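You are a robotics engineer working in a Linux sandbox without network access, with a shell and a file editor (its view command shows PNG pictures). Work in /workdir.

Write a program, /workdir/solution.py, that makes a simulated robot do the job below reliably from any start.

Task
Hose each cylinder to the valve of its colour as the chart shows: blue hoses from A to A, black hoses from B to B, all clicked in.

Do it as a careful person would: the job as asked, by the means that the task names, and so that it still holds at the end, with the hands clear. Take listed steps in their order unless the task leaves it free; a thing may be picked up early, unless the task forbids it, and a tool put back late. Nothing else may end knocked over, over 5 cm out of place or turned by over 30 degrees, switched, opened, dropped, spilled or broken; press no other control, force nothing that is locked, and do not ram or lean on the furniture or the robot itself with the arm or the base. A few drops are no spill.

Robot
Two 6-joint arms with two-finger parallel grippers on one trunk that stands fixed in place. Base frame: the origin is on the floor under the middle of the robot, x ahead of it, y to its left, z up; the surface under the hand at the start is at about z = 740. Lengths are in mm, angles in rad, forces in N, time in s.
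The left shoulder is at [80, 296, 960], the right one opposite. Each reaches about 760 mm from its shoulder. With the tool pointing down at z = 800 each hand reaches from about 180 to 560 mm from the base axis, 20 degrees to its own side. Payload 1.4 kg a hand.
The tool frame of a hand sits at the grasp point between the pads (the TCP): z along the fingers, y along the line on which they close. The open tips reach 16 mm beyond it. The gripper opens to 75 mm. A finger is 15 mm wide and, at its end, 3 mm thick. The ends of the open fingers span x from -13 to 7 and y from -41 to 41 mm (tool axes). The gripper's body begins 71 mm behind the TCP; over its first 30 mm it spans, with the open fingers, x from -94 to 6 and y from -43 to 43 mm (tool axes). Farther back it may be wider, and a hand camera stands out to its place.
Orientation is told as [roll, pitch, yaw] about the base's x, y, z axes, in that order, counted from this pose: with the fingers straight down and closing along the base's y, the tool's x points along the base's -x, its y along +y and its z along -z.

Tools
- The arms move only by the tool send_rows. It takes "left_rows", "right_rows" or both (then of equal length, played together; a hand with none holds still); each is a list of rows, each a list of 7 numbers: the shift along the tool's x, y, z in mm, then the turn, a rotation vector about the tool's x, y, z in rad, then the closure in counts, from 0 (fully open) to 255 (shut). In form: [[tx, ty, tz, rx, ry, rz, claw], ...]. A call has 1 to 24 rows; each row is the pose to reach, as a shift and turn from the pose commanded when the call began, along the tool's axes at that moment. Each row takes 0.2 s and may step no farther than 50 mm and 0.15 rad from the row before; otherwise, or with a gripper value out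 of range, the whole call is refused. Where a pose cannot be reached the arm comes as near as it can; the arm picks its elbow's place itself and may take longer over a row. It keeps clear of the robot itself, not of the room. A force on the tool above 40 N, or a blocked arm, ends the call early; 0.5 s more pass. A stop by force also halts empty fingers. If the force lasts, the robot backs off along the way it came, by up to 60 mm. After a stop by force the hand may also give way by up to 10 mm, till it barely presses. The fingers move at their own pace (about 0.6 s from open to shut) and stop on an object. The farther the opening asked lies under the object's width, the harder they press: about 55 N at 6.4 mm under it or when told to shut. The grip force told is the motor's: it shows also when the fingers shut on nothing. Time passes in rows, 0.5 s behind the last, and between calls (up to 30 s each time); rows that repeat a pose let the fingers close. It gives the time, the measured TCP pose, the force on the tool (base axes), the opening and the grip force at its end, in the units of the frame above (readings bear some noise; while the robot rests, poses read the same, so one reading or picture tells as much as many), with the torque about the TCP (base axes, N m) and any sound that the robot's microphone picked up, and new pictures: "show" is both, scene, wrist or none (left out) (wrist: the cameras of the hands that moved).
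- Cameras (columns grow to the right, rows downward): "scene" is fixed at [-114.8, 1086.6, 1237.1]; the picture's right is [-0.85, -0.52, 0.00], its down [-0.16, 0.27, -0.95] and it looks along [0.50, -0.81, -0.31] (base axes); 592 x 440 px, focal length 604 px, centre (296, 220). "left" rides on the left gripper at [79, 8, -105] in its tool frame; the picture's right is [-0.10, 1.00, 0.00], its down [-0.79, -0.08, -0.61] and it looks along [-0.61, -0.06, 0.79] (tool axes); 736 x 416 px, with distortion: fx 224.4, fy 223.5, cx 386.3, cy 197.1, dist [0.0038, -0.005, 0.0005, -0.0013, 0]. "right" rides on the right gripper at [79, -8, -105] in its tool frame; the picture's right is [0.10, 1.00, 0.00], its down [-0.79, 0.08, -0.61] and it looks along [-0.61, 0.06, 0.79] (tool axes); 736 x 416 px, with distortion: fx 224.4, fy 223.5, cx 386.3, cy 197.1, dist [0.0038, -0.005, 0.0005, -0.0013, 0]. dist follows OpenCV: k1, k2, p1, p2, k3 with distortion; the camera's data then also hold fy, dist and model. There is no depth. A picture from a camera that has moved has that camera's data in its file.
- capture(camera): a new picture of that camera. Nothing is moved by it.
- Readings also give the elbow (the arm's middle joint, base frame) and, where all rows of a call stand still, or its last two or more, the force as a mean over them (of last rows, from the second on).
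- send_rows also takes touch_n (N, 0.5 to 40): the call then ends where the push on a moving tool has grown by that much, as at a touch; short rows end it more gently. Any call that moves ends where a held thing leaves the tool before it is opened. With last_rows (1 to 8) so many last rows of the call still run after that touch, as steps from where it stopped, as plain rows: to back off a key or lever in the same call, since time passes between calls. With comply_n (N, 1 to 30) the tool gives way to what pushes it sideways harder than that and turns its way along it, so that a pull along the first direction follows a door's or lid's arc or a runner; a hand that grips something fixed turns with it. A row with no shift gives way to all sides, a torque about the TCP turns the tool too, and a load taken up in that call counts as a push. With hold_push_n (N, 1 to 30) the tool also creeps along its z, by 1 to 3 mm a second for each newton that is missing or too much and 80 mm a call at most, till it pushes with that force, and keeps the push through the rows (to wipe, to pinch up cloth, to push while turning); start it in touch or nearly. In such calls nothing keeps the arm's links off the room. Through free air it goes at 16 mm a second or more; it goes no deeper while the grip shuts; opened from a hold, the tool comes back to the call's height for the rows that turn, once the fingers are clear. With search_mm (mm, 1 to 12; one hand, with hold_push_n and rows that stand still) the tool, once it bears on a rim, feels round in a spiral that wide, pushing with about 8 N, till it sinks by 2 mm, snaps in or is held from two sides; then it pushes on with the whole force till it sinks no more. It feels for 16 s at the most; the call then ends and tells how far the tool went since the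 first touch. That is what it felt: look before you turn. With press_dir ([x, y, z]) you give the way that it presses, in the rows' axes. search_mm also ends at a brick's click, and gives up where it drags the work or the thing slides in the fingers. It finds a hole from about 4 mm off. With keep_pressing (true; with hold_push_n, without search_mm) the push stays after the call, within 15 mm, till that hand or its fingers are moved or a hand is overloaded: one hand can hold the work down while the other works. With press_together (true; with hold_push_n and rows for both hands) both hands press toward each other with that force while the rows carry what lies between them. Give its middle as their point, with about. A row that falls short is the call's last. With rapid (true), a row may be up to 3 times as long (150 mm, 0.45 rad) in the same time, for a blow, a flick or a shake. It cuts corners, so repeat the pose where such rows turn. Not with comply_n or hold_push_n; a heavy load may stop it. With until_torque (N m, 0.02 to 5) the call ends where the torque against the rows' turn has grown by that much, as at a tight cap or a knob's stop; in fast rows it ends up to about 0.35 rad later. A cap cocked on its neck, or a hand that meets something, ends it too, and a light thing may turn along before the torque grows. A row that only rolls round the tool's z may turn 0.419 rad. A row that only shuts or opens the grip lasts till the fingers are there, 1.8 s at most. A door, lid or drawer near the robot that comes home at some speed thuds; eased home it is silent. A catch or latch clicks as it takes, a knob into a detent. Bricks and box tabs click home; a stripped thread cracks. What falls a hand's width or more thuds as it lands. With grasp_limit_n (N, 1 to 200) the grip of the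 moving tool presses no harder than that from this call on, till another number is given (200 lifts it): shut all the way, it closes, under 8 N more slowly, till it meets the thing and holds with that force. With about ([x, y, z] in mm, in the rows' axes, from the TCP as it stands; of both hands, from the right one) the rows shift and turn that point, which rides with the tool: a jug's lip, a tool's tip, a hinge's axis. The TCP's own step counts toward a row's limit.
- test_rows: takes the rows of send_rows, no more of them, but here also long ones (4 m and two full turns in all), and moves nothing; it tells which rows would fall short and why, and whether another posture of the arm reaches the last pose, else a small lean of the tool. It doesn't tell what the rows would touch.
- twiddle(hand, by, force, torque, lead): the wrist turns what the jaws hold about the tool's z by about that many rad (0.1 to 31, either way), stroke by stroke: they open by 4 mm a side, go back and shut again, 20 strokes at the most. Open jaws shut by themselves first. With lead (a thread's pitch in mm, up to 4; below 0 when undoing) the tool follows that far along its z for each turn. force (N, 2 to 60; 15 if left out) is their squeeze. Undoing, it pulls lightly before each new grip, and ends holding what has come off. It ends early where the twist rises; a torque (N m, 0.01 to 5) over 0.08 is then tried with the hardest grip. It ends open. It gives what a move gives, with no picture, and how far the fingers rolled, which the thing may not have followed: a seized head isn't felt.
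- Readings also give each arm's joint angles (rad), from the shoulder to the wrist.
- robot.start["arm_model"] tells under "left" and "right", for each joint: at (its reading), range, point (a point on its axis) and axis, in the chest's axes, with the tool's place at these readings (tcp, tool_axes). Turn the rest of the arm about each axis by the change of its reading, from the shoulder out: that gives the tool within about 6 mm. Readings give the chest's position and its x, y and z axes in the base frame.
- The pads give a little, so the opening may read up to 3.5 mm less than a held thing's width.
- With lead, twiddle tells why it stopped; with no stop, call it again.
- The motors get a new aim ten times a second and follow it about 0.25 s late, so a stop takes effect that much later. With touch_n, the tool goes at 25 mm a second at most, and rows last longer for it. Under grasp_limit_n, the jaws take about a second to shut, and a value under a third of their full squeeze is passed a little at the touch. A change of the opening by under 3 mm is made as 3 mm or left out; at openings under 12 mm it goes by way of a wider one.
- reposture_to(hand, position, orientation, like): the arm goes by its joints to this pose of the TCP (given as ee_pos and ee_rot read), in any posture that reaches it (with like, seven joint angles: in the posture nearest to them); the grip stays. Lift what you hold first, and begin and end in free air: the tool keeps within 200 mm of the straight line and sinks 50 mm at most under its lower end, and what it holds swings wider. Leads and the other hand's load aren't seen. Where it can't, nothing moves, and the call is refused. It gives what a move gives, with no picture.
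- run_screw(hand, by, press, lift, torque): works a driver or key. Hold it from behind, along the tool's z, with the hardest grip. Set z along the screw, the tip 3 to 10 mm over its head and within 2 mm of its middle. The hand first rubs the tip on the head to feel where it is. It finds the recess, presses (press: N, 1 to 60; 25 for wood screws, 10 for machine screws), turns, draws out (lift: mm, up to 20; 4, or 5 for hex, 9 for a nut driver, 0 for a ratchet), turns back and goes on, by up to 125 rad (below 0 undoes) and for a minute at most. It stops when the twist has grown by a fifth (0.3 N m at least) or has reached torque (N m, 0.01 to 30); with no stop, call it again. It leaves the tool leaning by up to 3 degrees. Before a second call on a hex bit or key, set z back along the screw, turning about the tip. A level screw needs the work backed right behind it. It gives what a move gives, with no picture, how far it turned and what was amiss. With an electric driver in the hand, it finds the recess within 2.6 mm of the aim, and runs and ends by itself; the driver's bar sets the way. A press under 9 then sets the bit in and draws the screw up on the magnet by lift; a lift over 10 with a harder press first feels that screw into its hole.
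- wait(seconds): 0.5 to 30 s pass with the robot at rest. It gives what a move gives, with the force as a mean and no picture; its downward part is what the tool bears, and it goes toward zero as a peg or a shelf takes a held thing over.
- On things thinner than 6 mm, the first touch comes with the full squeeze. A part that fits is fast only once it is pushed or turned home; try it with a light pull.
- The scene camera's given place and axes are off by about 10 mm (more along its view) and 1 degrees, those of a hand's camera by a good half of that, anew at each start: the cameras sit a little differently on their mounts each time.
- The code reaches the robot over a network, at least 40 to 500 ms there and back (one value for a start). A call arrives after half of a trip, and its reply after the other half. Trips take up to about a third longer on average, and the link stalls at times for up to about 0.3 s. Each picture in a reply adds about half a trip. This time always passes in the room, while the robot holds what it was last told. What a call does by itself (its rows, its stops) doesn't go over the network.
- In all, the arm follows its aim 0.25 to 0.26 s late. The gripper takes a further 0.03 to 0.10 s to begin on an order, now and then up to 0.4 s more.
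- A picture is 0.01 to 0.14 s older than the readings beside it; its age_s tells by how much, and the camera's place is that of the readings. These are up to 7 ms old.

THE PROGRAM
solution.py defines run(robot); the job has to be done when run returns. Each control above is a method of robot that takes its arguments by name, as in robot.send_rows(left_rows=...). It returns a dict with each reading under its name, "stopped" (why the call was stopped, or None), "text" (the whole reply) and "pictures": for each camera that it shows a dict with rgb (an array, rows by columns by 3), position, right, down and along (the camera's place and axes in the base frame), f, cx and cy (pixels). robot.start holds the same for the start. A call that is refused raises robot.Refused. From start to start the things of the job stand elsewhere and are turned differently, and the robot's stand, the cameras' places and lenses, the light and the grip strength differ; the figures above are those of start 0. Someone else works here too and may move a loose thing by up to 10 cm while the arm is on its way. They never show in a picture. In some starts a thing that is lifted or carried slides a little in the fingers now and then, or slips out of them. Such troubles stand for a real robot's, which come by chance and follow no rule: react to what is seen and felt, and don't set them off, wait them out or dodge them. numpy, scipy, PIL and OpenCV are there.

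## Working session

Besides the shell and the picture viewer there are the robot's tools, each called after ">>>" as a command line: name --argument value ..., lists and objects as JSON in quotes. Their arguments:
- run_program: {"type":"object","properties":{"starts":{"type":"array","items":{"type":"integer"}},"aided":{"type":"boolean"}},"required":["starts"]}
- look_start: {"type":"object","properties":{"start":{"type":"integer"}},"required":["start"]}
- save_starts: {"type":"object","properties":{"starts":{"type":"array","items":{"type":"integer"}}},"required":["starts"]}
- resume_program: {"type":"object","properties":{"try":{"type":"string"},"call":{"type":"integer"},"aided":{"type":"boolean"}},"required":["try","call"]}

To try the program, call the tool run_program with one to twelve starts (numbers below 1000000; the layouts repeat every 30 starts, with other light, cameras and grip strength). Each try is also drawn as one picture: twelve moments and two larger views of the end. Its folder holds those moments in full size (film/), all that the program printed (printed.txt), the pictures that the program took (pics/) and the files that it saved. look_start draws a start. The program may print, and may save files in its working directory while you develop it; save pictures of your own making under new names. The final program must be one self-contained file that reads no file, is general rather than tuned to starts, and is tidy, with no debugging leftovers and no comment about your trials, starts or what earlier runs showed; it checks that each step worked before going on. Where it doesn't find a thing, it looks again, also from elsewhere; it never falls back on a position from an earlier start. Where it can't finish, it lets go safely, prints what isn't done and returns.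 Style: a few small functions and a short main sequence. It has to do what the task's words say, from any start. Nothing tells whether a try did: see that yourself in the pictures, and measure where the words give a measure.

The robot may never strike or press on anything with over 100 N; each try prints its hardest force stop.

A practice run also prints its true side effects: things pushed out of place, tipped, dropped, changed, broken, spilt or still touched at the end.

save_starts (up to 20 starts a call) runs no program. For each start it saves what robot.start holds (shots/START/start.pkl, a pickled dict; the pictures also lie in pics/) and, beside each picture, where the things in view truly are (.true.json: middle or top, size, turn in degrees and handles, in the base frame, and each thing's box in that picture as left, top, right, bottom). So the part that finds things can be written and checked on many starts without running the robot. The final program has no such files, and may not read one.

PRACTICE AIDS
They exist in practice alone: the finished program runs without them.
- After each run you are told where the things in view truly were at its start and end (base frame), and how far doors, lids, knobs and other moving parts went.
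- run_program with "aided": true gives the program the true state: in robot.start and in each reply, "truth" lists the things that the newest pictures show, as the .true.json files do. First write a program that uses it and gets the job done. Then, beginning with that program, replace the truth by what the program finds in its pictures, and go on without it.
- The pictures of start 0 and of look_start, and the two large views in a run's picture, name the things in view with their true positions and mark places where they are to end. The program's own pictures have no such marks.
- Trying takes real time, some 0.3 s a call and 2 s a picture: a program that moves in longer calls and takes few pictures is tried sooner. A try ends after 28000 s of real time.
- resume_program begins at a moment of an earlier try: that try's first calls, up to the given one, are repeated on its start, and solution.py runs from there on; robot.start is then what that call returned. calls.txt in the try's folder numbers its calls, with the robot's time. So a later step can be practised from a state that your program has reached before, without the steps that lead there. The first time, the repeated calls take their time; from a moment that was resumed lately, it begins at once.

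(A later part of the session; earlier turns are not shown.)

```bash
cd /workdir/dev; cat d_plate.py e_plugs.py
```

```text
# ---------------------------------------------------------------- the plate and the calibration

# Ports in the plate's frame (x away from the robot, y to its left, z = 0 on the white tops):
# for each of three rows valve A, valve B, cylinder A, cylinder B.
PORTS = np.array([[x, y, 0.0] for x in (-56, 0, 56) for y in (119, 67, -21, -116)])
PORT_IS_A = np.arange(12) % 2 == 0
PATCHES = np.array([[[x, y, 0.0] for x in (-56, 0, 56)] for y in (93, -68)])  # colours of the valves, of the cylinders
TABLE_Z, PORT_HEIGHT = 740.0, 38.0
CHART_HALF, CHART_LEAN = 212.0, np.radians(27)


def plane(half, step):
    g = np.arange(-int(half / step), int(half / step) + 1) * step
    return np.stack([*np.meshgrid(g, g, indexing="ij"), np.zeros((len(g), len(g)))], -1)


def ring_response(red, step):
    """Correlation of a top view with a port's ring on its white ground."""
    r = norm(plane(11.5, step))
    mask = (r <= 11.5).astype(np.float32)
    ring = np.clip((r - 8.5) / max(step, 1.0) + 0.5, 0, 1)
    ring = (ring - ring[r <= 11.5].mean()) * mask

    def smear(image, kernel):
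        return cv2.filter2D(image, -1, kernel.astype(np.float32), borderType=cv2.BORDER_REPLICATE)
    spread = smear(red * red, mask) - smear(red, mask) ** 2 / mask.sum()
    return smear(red, ring / np.linalg.norm(ring)) / np.sqrt(np.maximum(spread, 0) + 144 * mask.sum())


def rim_response(red, step):
    """How well the edges of a top view follow the rim of a port's ring, even where glare leaves it faint."""
    slopes, grid = np.gradient(blur(red, 1.0)), plane(11.5, step)
    strength = cv2.dilate(np.hypot(*slopes), np.ones((7, 7))) + 0.6
    rim = np.exp(-4 * (norm(grid) - 8.25) ** 2)
    return sum(cv2.filter2D(slope / strength, -1, rim * unit(grid)[..., i] / rim.sum()) for i, slope in enumerate(slopes))


def spot_ports(view):
    """Pairs ports with rings of the picture, knowing only that the plate lies crosswise on the table."""
    grid = plane(330, 1.0) + [450, 30, TABLE_Z + PORT_HEIGHT]
    top = view.sample(grid)
    score = ring_response(top[..., 0], 1.0)
    peaks = (score == cv2.dilate(score, np.ones((15, 15)))) & (score > 0.6)
    colour = cv2.blur(top, (11, 11))[peaks]
    found, model = grid[peaks] @ [1, 1j, 0], PORTS @ [1, 1j, 0]
    unlike = PORT_IS_A[:, None] != (colour[:, 2] > 1.5 * colour[:, 0] + 10)
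    pairs = np.argwhere(~unlike)
    best, best_gaps = 0, np.full((12, 1), 99)
    for a, i in pairs:
        for b, j in pairs[pairs[:, 0] > a]:
            k = (found[j] - found[i]) / (model[b] - model[a])
            if 0.8 < abs(k) < 1.25 and abs(np.angle(k)) < 0.7:
                gaps = abs((found[i] + k * (model - model[a]))[:, None] - found) + 99 * unlike
                votes = np.maximum(0, 1 - (gaps.min(1) / 10) ** 2).sum()
                if votes > best:
                    best, best_gaps = votes, gaps
    ports = np.flatnonzero(best_gaps.min(1) < 10)
    return ports, view.project(grid[peaks][best_gaps.argmin(1)[ports]]) if len(ports) else None


def trace_ports(view, T, reach=4.0, step=0.4, half_hidden=None):
    """Exact pixels of the free ports, sought near where a camera at T (plate frame) would see them."""
    patch, k = plane(11.5 + reach, step), int(reach / step)
    ports, pixels = [], []
    for i, port in enumerate(PORTS):
        px = view.project(patch + port, T)
        if unit(T[:3, 3] - port)[2] < 0.2 or not view.inside(px).all():
            continue
        red = sample(view.rgb[..., 0], px)
        white, n = np.percentile(red, 75), len(patch) // 2
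        s = rim_response(red, step) if i == half_hidden else ring_response(np.clip(red, 0.45 * white, white), step)
        s = s[n - k:n + k + 1, n - k:n + k + 1]
        a, b = np.unravel_index(s.argmax(), s.shape)
        if s[a, b] > (0.45 if i == half_hidden else 0.8) and 0 < min(a, b) and max(a, b) < 2 * k:
            off = [peak_offset(*s[a - 1:a + 2, b]) + a - k, peak_offset(*s[a, b - 1:b + 2]) + b - k, 0]
            ports.append(i)
            pixels.append(view.project(port + step * np.array(off), T))
    return np.array(ports, int), np.array(pixels).reshape(-1, 2)


def peak_offset(a, b, c):
    return (c - a) / (2 * (2 * b - a - c) + 1e-9)


def camera_from_ports(view, T, ports, pixels, mm=20.0, rad=0.1):
    """The camera's pose (plate frame) that fits the pixels, within about mm and rad of T."""
    def residual(x):
        return np.r_[(view.project(PORTS[ports], T @ twist(x)) - pixels).ravel() / 0.12, x[:3] / mm, x[3:] / rad]
    return T @ twist(fit(residual, np.zeros(6)))


def arch(hose, sway=0.0):
    """Points of a hose that joins two ports, in the plate's frame; its top may be swayed sideways."""
    a, b = PORTS[list(hose)]
    t = np.linspace(0.08, np.pi - 0.08, 32)[:, None]
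    top = (222 - 0.4 * norm(a - b)) * UP + sway * np.sin(t) * unit(np.cross(UP, a - b))
    return (a + b) / 2 + np.cos(t) * (a - b) / 2 + top * np.sin(t) ** 0.7


class Plate:
    def __init__(self, arms):
        self.arms, self.sightings, self.colours, self.hoses = arms, [], [], []
        self.place = np.array([450.0, 30.0, TABLE_Z + PORT_HEIGHT, 0.0])
        self.chart = shift(160, 0, -PORT_HEIGHT) @ turn(1, CHART_LEAN)

    @property
    def T(self):
        return shift(self.place[:3]) @ turn(2, self.place[3])

    @property
    def solid(self):
        """Boxes round the table, the blocks on the plate and the chart behind it."""
        return [Box([-230, -900, -99], [900, 900, -PORT_HEIGHT], self.T), Box([-76, -150, -40], [76, 185, 0], self.T),
                Box([-8, -CHART_HALF - 12, 0], [200, CHART_HALF + 12, 330], self.T @ self.chart)]

    @property
    def boxes(self):
        """The same, and boxes round the hoses that are plugged in."""
        return self.solid + [Box(arch(hose).min(0) - 12, arch(hose).max(0) + [12, 12, 0], self.T) for hose in self.hoses]

    def find_chart(self):
        """Places the chart where its foot and its sides stand out bright."""
        x, y, yaw = choices(np.arange(150, 261, 6), np.arange(-160, 161, 10), np.arange(-3, 4) * 0.05)
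        charts = shift(np.c_[x, y, 0 * x - PORT_HEIGHT]) @ turn(2, yaw) @ turn(1, CHART_LEAN)
        rims = [[[0, y, inward] for y in range(-190, 191, 38)] + [[0, s * (CHART_HALF - inward), z] for s in (-1, 1) for z in range(15, 160, 36)]
                for inward in (7, -7)]
        contrast = -x / 50
        for _, _, T, view in self.sightings:
            c = np.array([apply(inv(T) @ charts, rim) for rim in rims])
            inner, outer = sample(np.log(blur(view.rgb[..., 0], 2) + 10), view.pixel(c))
            contrast += (np.clip(inner - outer, -0.5, 0.8) * in_the_open(c).all(0)).sum(-1)
        self.chart = charts[contrast.argmax()]
        dbg('chart', self.chart[:3, 3], np.degrees(yaw[contrast.argmax()]), contrast.max())

    def sight(self, arm, view):
        """Finds the plate in a picture; keeps the camera's pose for the calibration, and the blocks' colours."""
        T = inv(self.T) @ view.T
        known = sum(s[0] is arm for s in self.sightings) > 2
        ports, pixels = trace_ports(view, T, 9.0, 0.6) if known else spot_ports(view)
        for _ in range(3):
            if len(ports) < (5 if known else 7) or len(set(ports // 4)) < (2 if known else 3):
                return False
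            T = camera_from_ports(view, T, ports, pixels, 200, 0.5)
            ports, pixels = trace_ports(view, T)
        self.sightings.append((arm, arm.q, T, view))
        rgb = sample(blur(view.rgb, 1.0), view.project(PATCHES, T)) + 5
        self.colours.append(np.where(in_the_open(apply(inv(T), PATCHES))[..., None], unit(rgb), np.nan))
        self.calibrate()
        return True

    def wanted(self):
        """The hoses of the chart, each as its port on a valve and its port on the cylinder of the same colour."""
        valves, cylinders = np.nanmedian(self.colours, 0)
        dbg('colours', valves.round(2).tolist(), cylinders.round(2).tolist())
        rows = min(permutations(range(3)), key=lambda rows: norm(valves - cylinders[list(rows)]).sum())
        if not norm(valves - cylinders[list(rows)]).max() < 0.25:
            raise Mishap("the colours of the valves and the cylinders could not be matched")
        return [(4 * valve + b, 4 * cylinder + 2 + b) for valve, cylinder in enumerate(rows) for b in (0, 1)]

    def calibrate(self):
        """Fits the plate's place, the joints' offsets and the cameras' mounts to all sightings."""
        spread = np.r_[0.02, 0.015, 0.02, 0.04, 0.03, 0.05, 6, 6, 6, 0.01, 0.01, 0.01]

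        def residual(x):
            out = [[(x[2] - TABLE_Z - PORT_HEIGHT) / 0.5]]
            for arm, error in zip(self.arms, x[4:].reshape(2, 12)):
                out.append(error / spread)
                mine = [s for s in self.sightings if s[0] is arm]
                if mine:
                    seen = shift(x[:3]) @ turn(2, x[3]) @ np.array([s[2] for s in mine])
                    D = inv(seen) @ arm.tool_at(np.array([s[1] for s in mine]), error) @ arm.eye(error)
                    out += [D[:, :3, 3].ravel() / 0.8, D[:, [2, 0, 1], [1, 2, 0]].ravel() / 0.0035]
            return np.concatenate(out)
        x = fit(residual, np.r_[self.place, self.arms[0].error, self.arms[1].error])
        self.place, self.arms[0].error, self.arms[1].error = x[:4], x[4:16], x[16:]
        self.rms=np.sqrt(np.mean(residual(x)**2)) #dbg


def park(arm, plate):
    goal = aim([250, arm.sign * 440, 960], arm.sign * 0.4)
    if norm(arm.tool[:3, 3] - goal[:3, 3]) > 40:
        arm.travel(goal, plate.boxes)


def learn_plate(arms):
    """Each hand looks at the plate from many sides: that places the plate and calibrates the arm."""
    plate = Plate(arms)
    for arm in arms:
        park(arm, plate)
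    for arm in arms:
        s = arm.sign
        for p, yaw, lean in (([370, s * 100, 960], 0, 0), ([400, s * 150, 950], -s * 0.5, 0.1), ([350, s * 40, 940], 0, 0.2),
                             ([300, s * 100, 990], 0, 0), ([450, s * 100, 990], 0, 0.1)):
            arm.travel(aim(p, yaw, lean), plate.boxes)
            if plate.sight(arm, arm.view()):
                break
        else:
            raise Mishap("the " + arm.side + " hand did not see the plate")
        for yaw, lean in ((-1.5, 0.3), (-0.6, 0.45), (0.2, 0.3), (1.0, -0.5), (1.5, -0.6), (-0.9, -0.3), (-1.6, 0.8),
                          (-1.0, 0.9), (-0.5, 0.9), (0, 0.9), (-0.7, 1.1)):
            T = over_plate(arm, plate, s * yaw, lean)
            if T is not None:
                arm.travel(T, plate.boxes)
                plate.sight(arm, arm.view())
        park(arm, plate)
    plate.find_chart()
    return plate


def over_plate(arm, plate, yaw, lean):
    """A reachable pose of this yaw and lean whose camera has the ports in the open part of its picture."""
    spots = np.stack(np.meshgrid(np.arange(-220, 80, 20), np.arange(-260, 261, 20), [100, 130, 160, 200]), -1)
    T = aim(apply(plate.T, spots.reshape(-1, 3)), yaw, lean)
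    eye = inv(plate.T) @ T @ arm.eye()
    c = apply(inv(eye), PORTS)
    seen = (in_the_open(c) & (eye[:, 2:3, 3] > 0.35 * norm(c))).sum(1)
    score = np.where(arm.room(T, plate.boxes) > 30, seen - norm(c).mean(1) / 50, -99)
    return T[score.argmax()] if score.max() > 2 else None


def in_the_open(c):
    """Whether points (camera axes) show in the part of a hand's picture that the gripper leaves free."""
    x, y = c[..., 0] / np.maximum(c[..., 2], 1), c[..., 1] / np.maximum(c[..., 2], 1)
    return (c[..., 2] > 40) & (abs(x) < 1.35) & (y > -0.75) & (y < np.maximum(-0.2, (abs(x) - 0.65) * 0.9))


# ---------------------------------------------------------------- seeing plugs

# A plug is a frame at the tip of its nipple whose x points out of the plug; its parts end at these x.
SHOULDER, HEXAGON, COLLAR = -10.0, -30.0, -38.0
TUBE, METAL, MAT = range(3)


def ramp(x, low, high):
    return np.clip((x - low) / (high - low), 0, 1).astype(np.float32)


def materials(view, colour):
    """Per pixel, how much it looks like hose of this colour, like metal and like the green mat."""
    log = np.log(blur(view.rgb, 0.6) + 4)
    tint = log - log[..., 1:2]
    green = (abs(tint.sum(-1) + 0.55) < 0.33) & (tint.max(-1) < 0.12) & (log[..., 1] > 3.4)
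    if green.sum() < 2000:
        return np.zeros_like(log)
    usual = np.median(tint[green], 0)
    tint, bright = tint - usual, log[..., 1] - np.percentile(log[..., 1][green], 60)
    mat = 1 - ramp(norm(tint) / -usual.sum(), 0.15, 0.56)
    blue, light = ramp(tint[..., 2] - tint[..., 0], 0.3, 0.9), ramp(bright + tint[..., 0], -0.25, 0.15)
    black = (1 - mat) * (1 - blue) * (1 - light)
    return np.dstack([blue if colour == "blue" else black, (1 - mat) * (1 - blue) * light, mat])


def plug_at(x, y, heading, tilt):
    """Plug(s) that touch the table, with the tip at x, y, pointing toward heading and tilted from upright."""
    z = TABLE_Z + np.maximum(2.4 * np.sin(tilt), 6.8 * np.sin(tilt) - 10 * np.cos(tilt))
    return shift(np.stack(np.broadcast_arrays(x, y, z), -1)) @ turn(2, heading) @ turn(1, np.pi / 2 - np.asarray(tilt))


def beside(view, maps, plugs, along, across):
    """The materials seen so far along the plugs and so far across them."""
    tip, axis = plugs[..., None, :3, 3], plugs[..., None, :3, 0]
    side = unit(np.cross(axis, tip - view.T[:3, 3]))
    return sample(maps, view.project(tip + np.reshape(along, (-1, 1)) * axis + np.reshape(across, (-1, 1)) * side))


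def likeness(view, maps, plugs, standing):
    """From 0 to 1: metal on the hexagon, hose behind it and the bare mat beside them; standing metal mirrors the mat."""
    def mean(along, across):
        return beside(view, maps, plugs, *np.meshgrid(along, across)).mean(-2).T
    hexagon, collar = mean([-13, -20, -27], [-4, 0, 4]), mean([-34], [-3, 0, 3])
    hose, by_hose = mean([-42, -49, -56], [0]), mean([-44, -54], [-8, 8])
    by_hexagon, ahead = mean([-15, -25], [-11, 11]), mean([-3], [-7, 7])
    tube = (collar[TUBE] + hose[TUBE]) / 2 - 0.8 * by_hose[TUBE]
    metal = (hexagon[METAL] + 1 - hexagon[MAT]) / 2 - 0.5 * (by_hexagon[METAL] + collar[METAL] + hexagon[TUBE])
    if standing:
        metal = 1 - 0.6 * hexagon[TUBE] - 0.5 * (by_hexagon[METAL] + collar[METAL])
    bare = (by_hose[MAT] + by_hexagon[MAT] + ahead[MAT]) / 3
    return np.cbrt(np.maximum(tube, 0) * np.maximum(metal, 0) * bare)


def outline(eye, rays, plug, shape=np.zeros(5)):
    """For each ray: whether it meets the plug, whether that is on the metal, and how far along and across it passes.

    The shape holds the hose's bend, and by how much hose, hexagon and the metal's rear end seem to be wider."""
    axis, back = plug[:3, 0], eye - plug[:3, 3]
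    side, cos = unit(np.cross(axis, rays)), rays @ axis
    u = (back @ axis - cos * (rays @ back)) / (1 - cos ** 2)
    v = side @ back - side @ plug[:3, 1:3] @ shape[:2] * (np.minimum(u - COLLAR, 0) / 40) ** 2
    soft = 3.2 * norm(back) / 224

    def slant(radius):
        return np.sqrt(np.maximum(radius ** 2 - v ** 2, 0)) * cos / np.sqrt(1 - cos ** 2)

    def cover(radius, rear, front, grow):
        h = abs(slant(radius))
        return np.prod(np.clip((np.array([radius - abs(v), u - rear + h, front + h - u]) + grow) / soft + 0.5, 0, 1), 0)
    parts = [cover(3, -999, SHOULDER, shape[2]), cover(5.5, COLLAR, SHOULDER, shape[2]),
             cover(7, HEXAGON, SHOULDER, shape[3]), cover(2.5, HEXAGON, -1.5, shape[3])]
    return np.max(parts, 0), np.clip((u - slant(6) - HEXAGON + shape[4]) / soft + 0.5, 0, 1), u, v


def refine_plug(views, maps, plug, prior, hose=30):
    """Fits a plug to its pictures; prior(plug) adds what else is known of it, in standard deviations."""
    pixels = []
    for view, image in zip(views, maps):
        ends = view.project(apply(plug, [[5, 0, 0], [COLLAR - hose, 0, 0]]))
        low, high = np.clip([ends.min(0) - 25, ends.max(0) + 25], 0, view.size - 1).astype(int)
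        px = np.mgrid[low[0]:high[0] + 1, low[1]:high[1] + 1].reshape(2, -1).T
        rays, seen = view.rays(px), image[px[:, 1], px[:, 0]]
        u, v = outline(view.T[:3, 3], rays, plug)[2:]
        wide = np.where(u > COLLAR - 3, 11, 7.5)
        clear = np.minimum(*(beside(view, image, plug, u, s * wide)[:, MAT] for s in (-1, 1))) > 0.7
        near = (u < 4) & (u > COLLAR - hose) & (abs(v) < wide)
        edge, joint = near & clear & ((u < HEXAGON - 4) | (plug[2, 0] > -0.5)), (abs(u - HEXAGON) < 6) & (abs(v) < 4)
        pixels.append((view.T[:3, 3], rays[near], seen[near], edge[near], joint[near]))

    def moved(x):
        return plug @ shift(HEXAGON, 0, 0) @ twist([*x[:3], 0, x[3] / 30, x[4] / 30]) @ shift(-HEXAGON, 0, 0)

    def residual(x):
        out = [prior(moved(x)), x / [8, 8, 8, 8, 8, 3, 3, 0.5, 0.5, 0.1]]
        for eye, rays, seen, edge, joint in pixels:
            whole, metal = outline(eye, rays, moved(x), x[5:])[:2]
            weight = norm(eye - plug[:3, 3]) / 224
            out += [(whole - 1 + seen[:, MAT])[edge] * weight, (metal - 1 + seen[:, TUBE])[joint] * weight]
        return np.concatenate(out).astype(float)
    return moved(fit(residual, np.zeros(10), 8, eps=0.1))


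def find_plugs(views, maps, centre, half, tilts=(np.pi / 2,), least=0.5):
    """Plugs on the table within half of centre, lying or at one of the tilts; the likeliest first, with scores."""
    soft = [blur(image, 0.8) for image in maps]
    spots, found = plane(half, 2.0).reshape(-1, 3) + [*centre[:2], 0], []
    for tilt in tilts:
        out, _, height = apply(plug_at(0, 0, 0, tilt), [-34, 0, 0])
        at = spots + height * UP
        at = at[sample(soft[0], views[0].project(at))[:, TUBE] > 0.5]
        for heading in np.arange(0, 6.28, 0.2 / np.sin(tilt)) if len(at) else ():
            plugs = plug_at(at[:, 0] - out * np.cos(heading), at[:, 1] - out * np.sin(heading), heading, tilt)
            scores = np.mean([likeness(view, image, plugs, tilt < 1) for view, image in zip(views, soft)], 0)
            found += zip(scores[scores > least].tolist(), plugs[scores > least])
    kept = []
    for score, plug in sorted(found, key=lambda f: -f[0]):
        if all(norm((apply(inv(other) @ plug, [-30, 0, 0]) + [30, 0, 0]) / [26, 11, 11]) > 1 for _, other in kept):
            kept.append((score, plug))
    return kept


def flat_on_table(plug):
    return [(plug[2, 3] - TABLE_Z - 6.8) / 0.1, plug[2, 0] / 0.005]


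def outline_fits(view, plug, side, width):
    """How well the edges of a held plug fit the picture, for quarter millimetres up to 10 mm along it and 4 mm across."""
    u, v = np.mgrid[-50:11.1:0.25, -12:12.1:0.25]
    strip = np.log(blur(view.sample(plug[:3, 3] + u[..., None] * plug[:3, 0] + v[..., None] * side), 1.0) + 25)
    u, v, fits = u[40:-40, 16:-16], abs(v[40:-40, 16:-16]), 0
    rim, ridge = (7.5, 4) if width > 12.6 else (6.75, 0)  # held by two corners, or by two flats
    crosswise = [(-1.25, -1.25, 0, 1.5), (-9.5, -9.5, 3, 7), (-30.5, -30.5, 0, 5), (-38, -38, 3, 5.5)]
    lengthwise = [(-8.5, -2, 2.25, 2.25), (-16, -10, rim, rim), (-13, -10, ridge, ridge), (-29, -22, ridge, ridge), (-37, -31, 5.5, 5.5)]
    for axis, lines in enumerate((crosswise, lengthwise)):
        edges = np.tanh(norm(np.gradient(strip, axis=axis)) / 0.1)
        template = np.float32(sum((a <= u) & (u <= b) & (c <= v) & (v <= d) for a, b, c, d in lines))
        fits += cv2.matchTemplate(edges - blur(edges, 6), template / template.sum(), cv2.TM_CCORR)
    return fits
```

```bash
cd /workdir/dev; cat f_fetch.py g_take.py
```

```text
# ---------------------------------------------------------------- fetching a hose from the table

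PICK_SLANT = np.radians(56)
# The way of a hand that lays down a hose held by its bend, as mm toward the plugs and up: the legs stay taut.
LAYING = ((0, 200), (210, 200), (190, 175), (110, 155), (45, 110), (12, 55), (0, 10))


class NoHose(Mishap):
    """Both hands have searched the table in vain."""


class Grip:
    """A plug between the fingers: its pose in the tool frame, and the side to which its hose bends."""

    def __init__(self, plug, bend):
        plug[1, 3] = 0
        self.plug, self.first, self.bend, self.fits = plug, plug, bend, 0

    @property
    def slant(self):
        """The angle between the plug and the fingers."""
        return np.arctan2(self.plug[0, 0], self.plug[2, 0])

    def check(self, arm, view):
        """Corrects the plug's place by its outline, unless a hose hides it."""
        side = unit(np.cross(self.first[:3, 0], (self.first - arm.eye())[:3, 3]))
        fits = outline_fits(view, arm.tool @ self.first, arm.tool[:3, :3] @ side, arm.width)
        if fits.max() > 0.31:
            self.fits = self.fits / 2 + fits
            along, across = np.array(np.unravel_index(self.fits.argmax(), fits.shape)) / 4 - [10, 4]
            self.plug = shift(across * side) @ self.first @ shift(along, 0, 0)
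        self.quality='q%.2f%s'%(fits.max(),(inv(self.first)@self.plug)[:2,3].round(1)) #dbg


def grasp(plug, slant, depth, along=-24.0, roll=0.0):
    """Tool pose(s) with the camera on the nipple's side and the plug's axis so deep past the TCP."""
    return plug @ turn(0, roll) @ shift(along, 0, 0) @ aim([0, 0, 0], np.pi, slant - np.pi / 2) @ shift(0, 0, -depth)


def heading_of(plug):
    return np.arctan2(plug[1, 0], plug[0, 0])


def level(heading):
    return np.stack([np.cos(heading), np.sin(heading), 0 * heading], -1)


def trace_hose(view, tube, plug, steps=44):
    """Follows a lying hose from its plug round the bend: points 7 mm apart, and its heading at each."""
    turns = np.arange(-4, 5) * 0.09
    points, headings = apply(plug, [[[COLLAR, 0, -3.5]]]), np.full((1, 1), heading_of(plug) + np.pi)
    scores = np.zeros(1)
    for k in range(steps):
        ahead = headings[:, -1:] + turns
        spots = points[:, -1:] + 7 * level(ahead)
        gain = scores[:, None] + view.sample(spots, tube) - (1.5 if 14 <= k < 34 else 8) * turns ** 2
        old, new = np.unravel_index(np.argsort(-gain, None)[:400], gain.shape)
        points, headings = np.c_["1", points[old], spots[old, new, None]], np.c_[headings[old], ahead[old, new]]
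        scores = gain[old, new]
    return points[0], headings[0]


class Look:
    """A picture of the table with its lying plugs of one colour, and maps of such hose and of bare mat."""

    def __init__(self, view, colour, centre, half):
        maps, disc = materials(view, colour), cv2.getStructuringElement(cv2.MORPH_ELLIPSE, (13, 13))
        on_mat = ramp(cv2.morphologyEx(maps[..., MAT], cv2.MORPH_CLOSE, disc), 0.8, 1)
        line = ramp(cv2.morphologyEx(np.log(blur(view.rgb[..., 1], 0.8) + 4), cv2.MORPH_BLACKHAT, disc), 0.08, 0.33)
        self.view, self.bare = view, np.minimum(maps[..., MAT], 1 - line)
        self.tube = blur(maps[..., TUBE] if colour == "blue" else np.maximum(line, maps[..., TUBE]) * on_mat, 1.0)
        found = find_plugs([view], [maps], centre, half, least=0.6)[:10]
        self.plugs = [refine_plug([view], [maps], plug, flat_on_table) for _, plug in found]
        self.hoses = []

    def clutter(self, plug):
        """Square millimetres of other things where the fingers come down beside a plug."""
        across = np.outer([-1, 1], np.arange(12, 21, 2))
        return 4 * ramp(1 - beside(self.view, self.bare, plug, *choices(np.arange(-60, -19, 2), across)), 0.4, 0.8).sum()


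class Lying:
    """A hose on the table, traced in a picture from one of its plugs."""

    def __init__(self, look, plug):
        view, self.look, self.plug, self.clutter = look.view, look, plug, look.clutter(plug)
        self.points, self.headings = trace_hose(view, look.tube, plug)
        turned = self.headings[32] - self.headings[0]
        self.bend, self.seen = np.sign(turned), view.sample(self.points, look.tube) > 0.35
        self.whole = abs(turned) > 1.0 and self.seen[:33].mean() > 0.8
        self.neat = self.whole and 1.9 < abs(turned) < 3.45 and abs(self.headings[14] - self.headings[0]) < 1.1
        gaps = np.outer([-1, 1], 5 + norm(plug[:3, 3] - view.T[:3, 3]) / 50 + np.array([0, 4, 8])).reshape(6, 1, 1)
        self.alone = view.sample(self.points + gaps * level(self.headings + np.pi / 2), look.bare).min(0) > 0.35
        self.crossed = (~self.alone).sum() > 3
        self.cost = plug[0, 3] + 2 * min(self.clutter, 100) + 300 * (1 - self.alone.mean()) + 150 * (not self.neat)

    def shared(self):
        """Which of its points lie on the traces of more than two plugs: there two hoses look like one."""
        return sum((norm(self.points[:, None] - other.points).min(1) < 9) & other.whole for other in self.look.hoses) > 2


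def pick_poses(plug):
    """Poses to look at a lying plug closely, to hover over it and to grip it."""
    return np.stack([grasp(plug @ shift(back, 0, up), PICK_SLANT, 16.5, -19) for back, up in ((-55, 22), (0, 22), (0, 0))], -3)


def pick_room(arm, plate, plug):
    return arm.room(pick_poses(plug), plate.boxes[1:]).min(-1)


def pick(arm, plate, colour, hose):
    """Takes a lying plug after a close look at it."""
    close = pick_poses(hose.plug)[0]
    arm.open(23)
    arm.travel(arm.near(shift(50 * UP) @ close, plate.boxes, 5), plate.boxes)
    arm.move(close)
    look = Look(arm.view(), colour, apply(hose.plug, [-34, 0, 0]), 20)
    plug = min(look.plugs, key=lambda plug: norm(plug[:3, 3] - hose.plug[:3, 3]), default=None)
    if plug is None or plug[:3, 0] @ hose.plug[:3, 0] < 0.8 or pick_room(arm, plate, plug) < 2:
        raise Mishap("the plug was not where it had been seen")
    _, over, down = pick_poses(plug)
    arm.move(over)
    arm.settle(over, 1.0)
    arm.move(shift(-5 * UP) @ down, step=8)
    arm.open(0)
    miss = (arm.tool - down)[:3, 3]
    dbg('pick', arm.side, plug[:3, 3].round(), 'clutter %.0f %.0f' % (hose.clutter, look.clutter(plug)), 'miss', miss.round(1), arm.width, arm.force)
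    if not (11.6 < arm.width < 15.5 and miss[2] < 1.5):
        raise Mishap("the fingers missed the lying plug")
    arm.grip = Grip(inv(down) @ plug, hose.bend)
    arm.move(*(arm.near(shift(z * UP) @ down, plate.boxes, 5) for z in (60, 170)), step=15)


def free_places(arm, plate, looks, bend):
    """Poses for the plug of a hose to be laid anew: on bare mat and easy to pick, the best first."""
    x, y, heading = choices(np.arange(210, 380, 30), np.arange(60, 400, 40), (1.5, 1.8, 2.1))
    plugs = plug_at(x, arm.sign * y, -arm.sign * heading, np.pi / 2)
    along, across = choices(np.arange(-215, 36, 5), np.arange(-30, 96, 5))
    area = apply(plugs, np.c_[along, -bend * across, 0 * along - 5])
    taken = np.max([look.view.sample(area, look.bare) for look in looks], 0) < 0.5
    room = np.min([pick_room(arm, plate, plugs @ turn(2, off)) for off in (-0.3, 0.3)], 0)
    cost = taken @ np.where(along > -90, 3, 1) + 10 * np.maximum(15 - room, 0) + abs(y - 250) / 4
    return plugs[np.argsort(cost)[:12]]


def at_rest(plug, bend):
    """Points and headings, as in a trace, of a hose that lies in its natural U from this plug."""
    headings = heading_of(plug) + np.pi + bend * np.pi * ramp(np.arange(33), 17, 31)
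    return apply(plug, [COLLAR + 7, 0, 0]) + 7 * np.cumsum(level(headings), 0), headings


def plan_drag(arm, plate, looks, hose, tried):
    """Poses to pinch a lying hose, to carry it hanging to a free place and to draw it out there; None if out of reach."""
    k, flip, lean = choices(np.arange(2, 32), (0, np.pi), np.arange(-3, 7) * 0.15)

    def pinching(points, headings):
        return aim(np.c_[points[k, :2], TABLE_Z + 16 * np.cos(lean) + 3 * abs(np.sin(lean))], headings[k] + flip, lean)
    pinch, crowded = pinching(hose.points, hose.headings), ~(hose.alone[k - 1] & hose.alone[k] & hose.alone[k + 1])
    cost = 4 * abs(k - 24) + 20 * abs(lean) + 100 * crowded + 70 * hose.shared()[k] + 300 * ~hose.seen[k] + 100 * failures(hose.points[k], tried)
    for place in free_places(arm, plate, looks, hose.bend):
        down = pinching(*at_rest(place, hose.bend))
        way = [shift(out * place[:3, 0] + up * UP) @ down for out, up in LAYING]
        best = arm.best_of(np.stack([shift(12 * UP) @ pinch, shift(40 * UP) @ pinch, *way], 1), cost, plate.boxes, 4)
        if best is not None and cost[best] < 300:
            return pinch[best], [T[best] for T in way]
    return None


def drag(arm, plate, pinch, way):
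    """Lays a hose anew."""
    arm.open(25)
    arm.travel(shift(40 * UP) @ pinch, plate.boxes)
    arm.move(shift(15 * UP) @ pinch)
    arm.settle(shift(15 * UP) @ pinch, 1.0)
    arm.move(shift(-2.5 * UP) @ pinch, step=6)
    arm.open(0)
    dbg('pinch', arm.side, pinch[:3, 3].round(), (arm.tool - pinch)[:3, 3].round(1), arm.width, arm.force, 'to', way[-1][:3, 3].round())
    if arm.width < 2.5:
        raise Mishap("the fingers missed the hose")
    arm.move(shift(40 * UP) @ pinch, step=15)
    for T in way[:2]:
        arm.travel(T, plate.boxes, 22)
    arm.robot.wait(seconds=1.0)
    arm.move(*way[2:], step=14)
    arm.open(25)
    arm.move(arm.near(shift(50 * UP) @ arm.tool, plate.boxes, 5))


def failures(points, tried):
    """How often the fingers have already gone to these points."""
    return sum(norm((points - spot)[..., :2]) < 12 for spot in tried)


def survey(arm, plate, colour, looks, x, y, lean):
    """Adds a look at the table from over a spot; tells the hoses that show in it."""
    arm.travel(arm.near(aim([x, y, 950], arm.heading([x, y]) / 2, lean), plate.boxes), plate.boxes)
    look = Look(arm.view(), colour, arm.tool[:3, 3] + [100, 0, 0], 280)
    look.hoses = [Lying(look, plug) for plug in look.plugs]
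    looks.append(look)
    for h in look.hoses: dbg('  plug', h.plug[:3, 3].round(), round(np.degrees(heading_of(h.plug))), 'clutter %.0f seen %.2f alone %.2f turn %.0f' % (h.clutter, h.seen.mean(), h.alone.mean(), np.degrees(h.headings[32] - h.headings[0])), h.neat, 'X' * int(h.crossed), 'room %.0f' % pick_room(arm, plate, h.plug))
    return look.hoses


def fetch(plate, colour, tried, fussy=True):
    """Ends with a hose of this colour hanging from one hand by a plug, or laid anew where that can be done."""
    own = plate.arms[colour != "blue"]
    for arm in (own, own.other):
        s, looks, hoses = arm.sign, [], []
        y = plate.place[1] * 0.6 + s * 320
        park(arm.other, plate)
        arm.open(75)
        for k, spot in enumerate(((260, y, 0), (370, y, 0), (470, y, 0.25), (260, s * 80, 0), (330, y + s * 170, 0.1),
                                  (500, y - s * 90, 0.5), (490, y + s * 100, 0.45), (260, y + s * 90, -0.25))):
            hoses = sorted(hoses + survey(arm, plate, colour, looks, *spot), key=lambda hose: hose.cost)
            for hose in hoses:
                if ((hose.neat or hose.whole and len(tried) > 3 or not fussy) and hose.clutter < 30
                        and (not hose.crossed or k > 2 or k > 1 and len(tried) > 1)
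                        and not failures(hose.plug[:3, 3], tried) and pick_room(arm, plate, hose.plug) > 8):
                    tried.append(hose.plug[:3, 3])
                    return pick(arm, plate, colour, hose)
            for hose in hoses if k > 1 else ():
                poses = (hose.whole or not fussy and hose.seen[:10].all()) and plan_drag(arm, plate, looks, hose, tried)
                if poses:
                    tried.append(poses[0][:3, 3])
                    return drag(arm, plate, *poses)
    if fussy:
        return fetch(plate, colour, tried, False)
    raise NoHose("no " + colour + " hose was found within reach")


# ---------------------------------------------------------------- getting both ends into the hands

TAKE_SLANT, TAKE_DEPTH = np.radians(59), 10.0  # at less slant the gripper's body would push the hose away
STANDING_TILT = np.radians(11)  # the hose draws the free plug's top at least so far toward the holding hand


def standing_spot(arm, plate):
    """Where the free plug of the held hose is to stand, so that both legs are just in front of the plate."""
    return np.array([max(plate.place[0] - 165, 240) + 30 * arm.sign * arm.grip.bend, 0, TABLE_Z])


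def stand(arm, plate):
    """Stands the free plug of the held hose on its nipple; tells about where it is."""
    s, side, spot = arm.sign, -arm.sign * arm.grip.bend, standing_spot(arm, plate)

    def holding(y, z):
        return aim(spot + [62 * side, s * y, z], -s * np.pi / 2, arm.grip.slant)
    height = max(arm.tool[2, 3] - TABLE_Z, 200)
    if s * arm.tool[1, 3] > 150:
        arm.travel(arm.near(holding(300 + max(0, s * plate.place[1]), height), plate.boxes), plate.boxes, 25)
    if height > 250:
        arm.travel(arm.near(holding(30, height), plate.boxes, 0), plate.boxes, 25)
    arm.travel(arm.near(holding(30, 165), plate.boxes, 0), plate.boxes, 15)
    arm.robot.wait(seconds=1.5)
    arm.move(holding(30, 90), holding(50, 60), step=8)
    return spot


def find_standing(arm, plate, colour, spot):
    """Measures the plug that stands near a spot from three sides."""
    arm.open(75)
    views = []
    for yaw in (-0.55, 0.55, 0):
        T = shift(spot) @ turn(2, yaw - arm.sign * np.pi / 2) @ aim([-75, 0, 125], 0, 0.3)
        arm.travel(arm.near(T, plate.boxes, 8), plate.boxes)
        keep('look',st=state(plate),side=arm.side,what='stand',spot=spot) #dbg
        views.append(arm.view())
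    maps = [materials(view, colour) for view in views]
    found = find_plugs(views, maps, spot + [0, 15 * arm.sign, 0], 65, np.radians([5, 15, 25, 35]), 0.65)
    dbg('  standing', [(round(f[0], 2), f[1][:3, 3].round().tolist()) for f in found[:3]]); tell(arm.robot, colour)

    def lifted(plug):
        return plug[2, 3] - plug_at(0, 0, 0, np.arccos(np.clip(-plug[2, 0], -1, 1)))[2, 3]

    def prior(plug):
        more = arm.sign * plug[1, 0] - STANDING_TILT
        return [lifted(plug) / 1.2, more / (0.1 if more > 0 else 0.01)]
    for _, plug in found[:1]:
        plug = refine_plug(views, maps, refine_plug(views, maps, plug, prior, 40), prior, 40)
        sight = plug[:3, 3] - views[-1].T[:3, 3]
        dbg('  lifted', lifted(plug))
        if abs(lifted(plug)) < 12 and norm((plug - arm.other.tool)[:2, 3]) > 40:
            return shift(-sight / sight[2] * lifted(plug)) @ plug
    arm.other.grip.bend *= -1
    raise Mishap("the free plug was not seen standing")


def take(arm, plate, colour, spot):
    """Grips the standing plug from the side."""
    plug = find_standing(arm, plate, colour, spot)
    at = grasp(plug, TAKE_SLANT, TAKE_DEPTH, roll=np.arange(0, 6.28, 0.1))
    poses = np.stack([at @ shift(15, 0, -35), at], 1)
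    in_hoses = np.maximum(-arm.room(poses, plate.boxes).min(1), 0)
    best = arm.best_of(poses, 100 * norm(at[:, :2, 1] - [arm.sign, 0]) + 3 * in_hoses, plate.solid, 0)
    if best is None:
        raise Mishap("the free plug is out of reach")
    before, at = poses[best]
    arm.open(32)
    arm.travel(before, plate.boxes, 25)
    arm.settle(before, 1.5)
    arm.move(at, step=8)
    arm.settle(at, 1.5, 2)
    plug = inv(arm.tool) @ plug
    arm.open(0)
    dbg('take', arm.side, (arm.tool @ plug)[:3, 3].round(1), 'axis', (arm.tool @ plug)[:3, 0], 'miss', untwist(inv(at) @ arm.tool).round(2), arm.width)
    if not 11.3 < arm.width < 16.5:
        let_go(arm)
        raise Mishap("the fingers missed the free plug")
    arm.grip = Grip(plug, -arm.other.grip.bend)


def let_go(arm):
    arm.grip = None
    arm.open(28)
    arm.move(arm.tool @ shift(0, 0, -25), shift(60 * UP) @ arm.tool @ shift(0, 0, -25), step=15)


def put_down(arm, plate):
    """Stands the held hose on the table and lets it sink over like a gate, so that it is not kinked."""
    spot = shift(standing_spot(arm, plate)[0] - 62 * arm.sign * arm.grip.bend, arm.sign * 270, TABLE_Z) @ turn(2, -arm.sign * np.pi / 2)
    arm.travel(arm.near(spot @ holding_at(arm.grip, 0, [0, 0, 140]), plate.boxes, 0), plate.boxes, 20)
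    arm.move(*(spot @ holding_at(arm.grip, tilt, [40 * tilt, 0, 12 + 30 * np.cos(tilt)]) for tilt in np.linspace(0, 1.57, 7)), step=12)
    let_go(arm)
```

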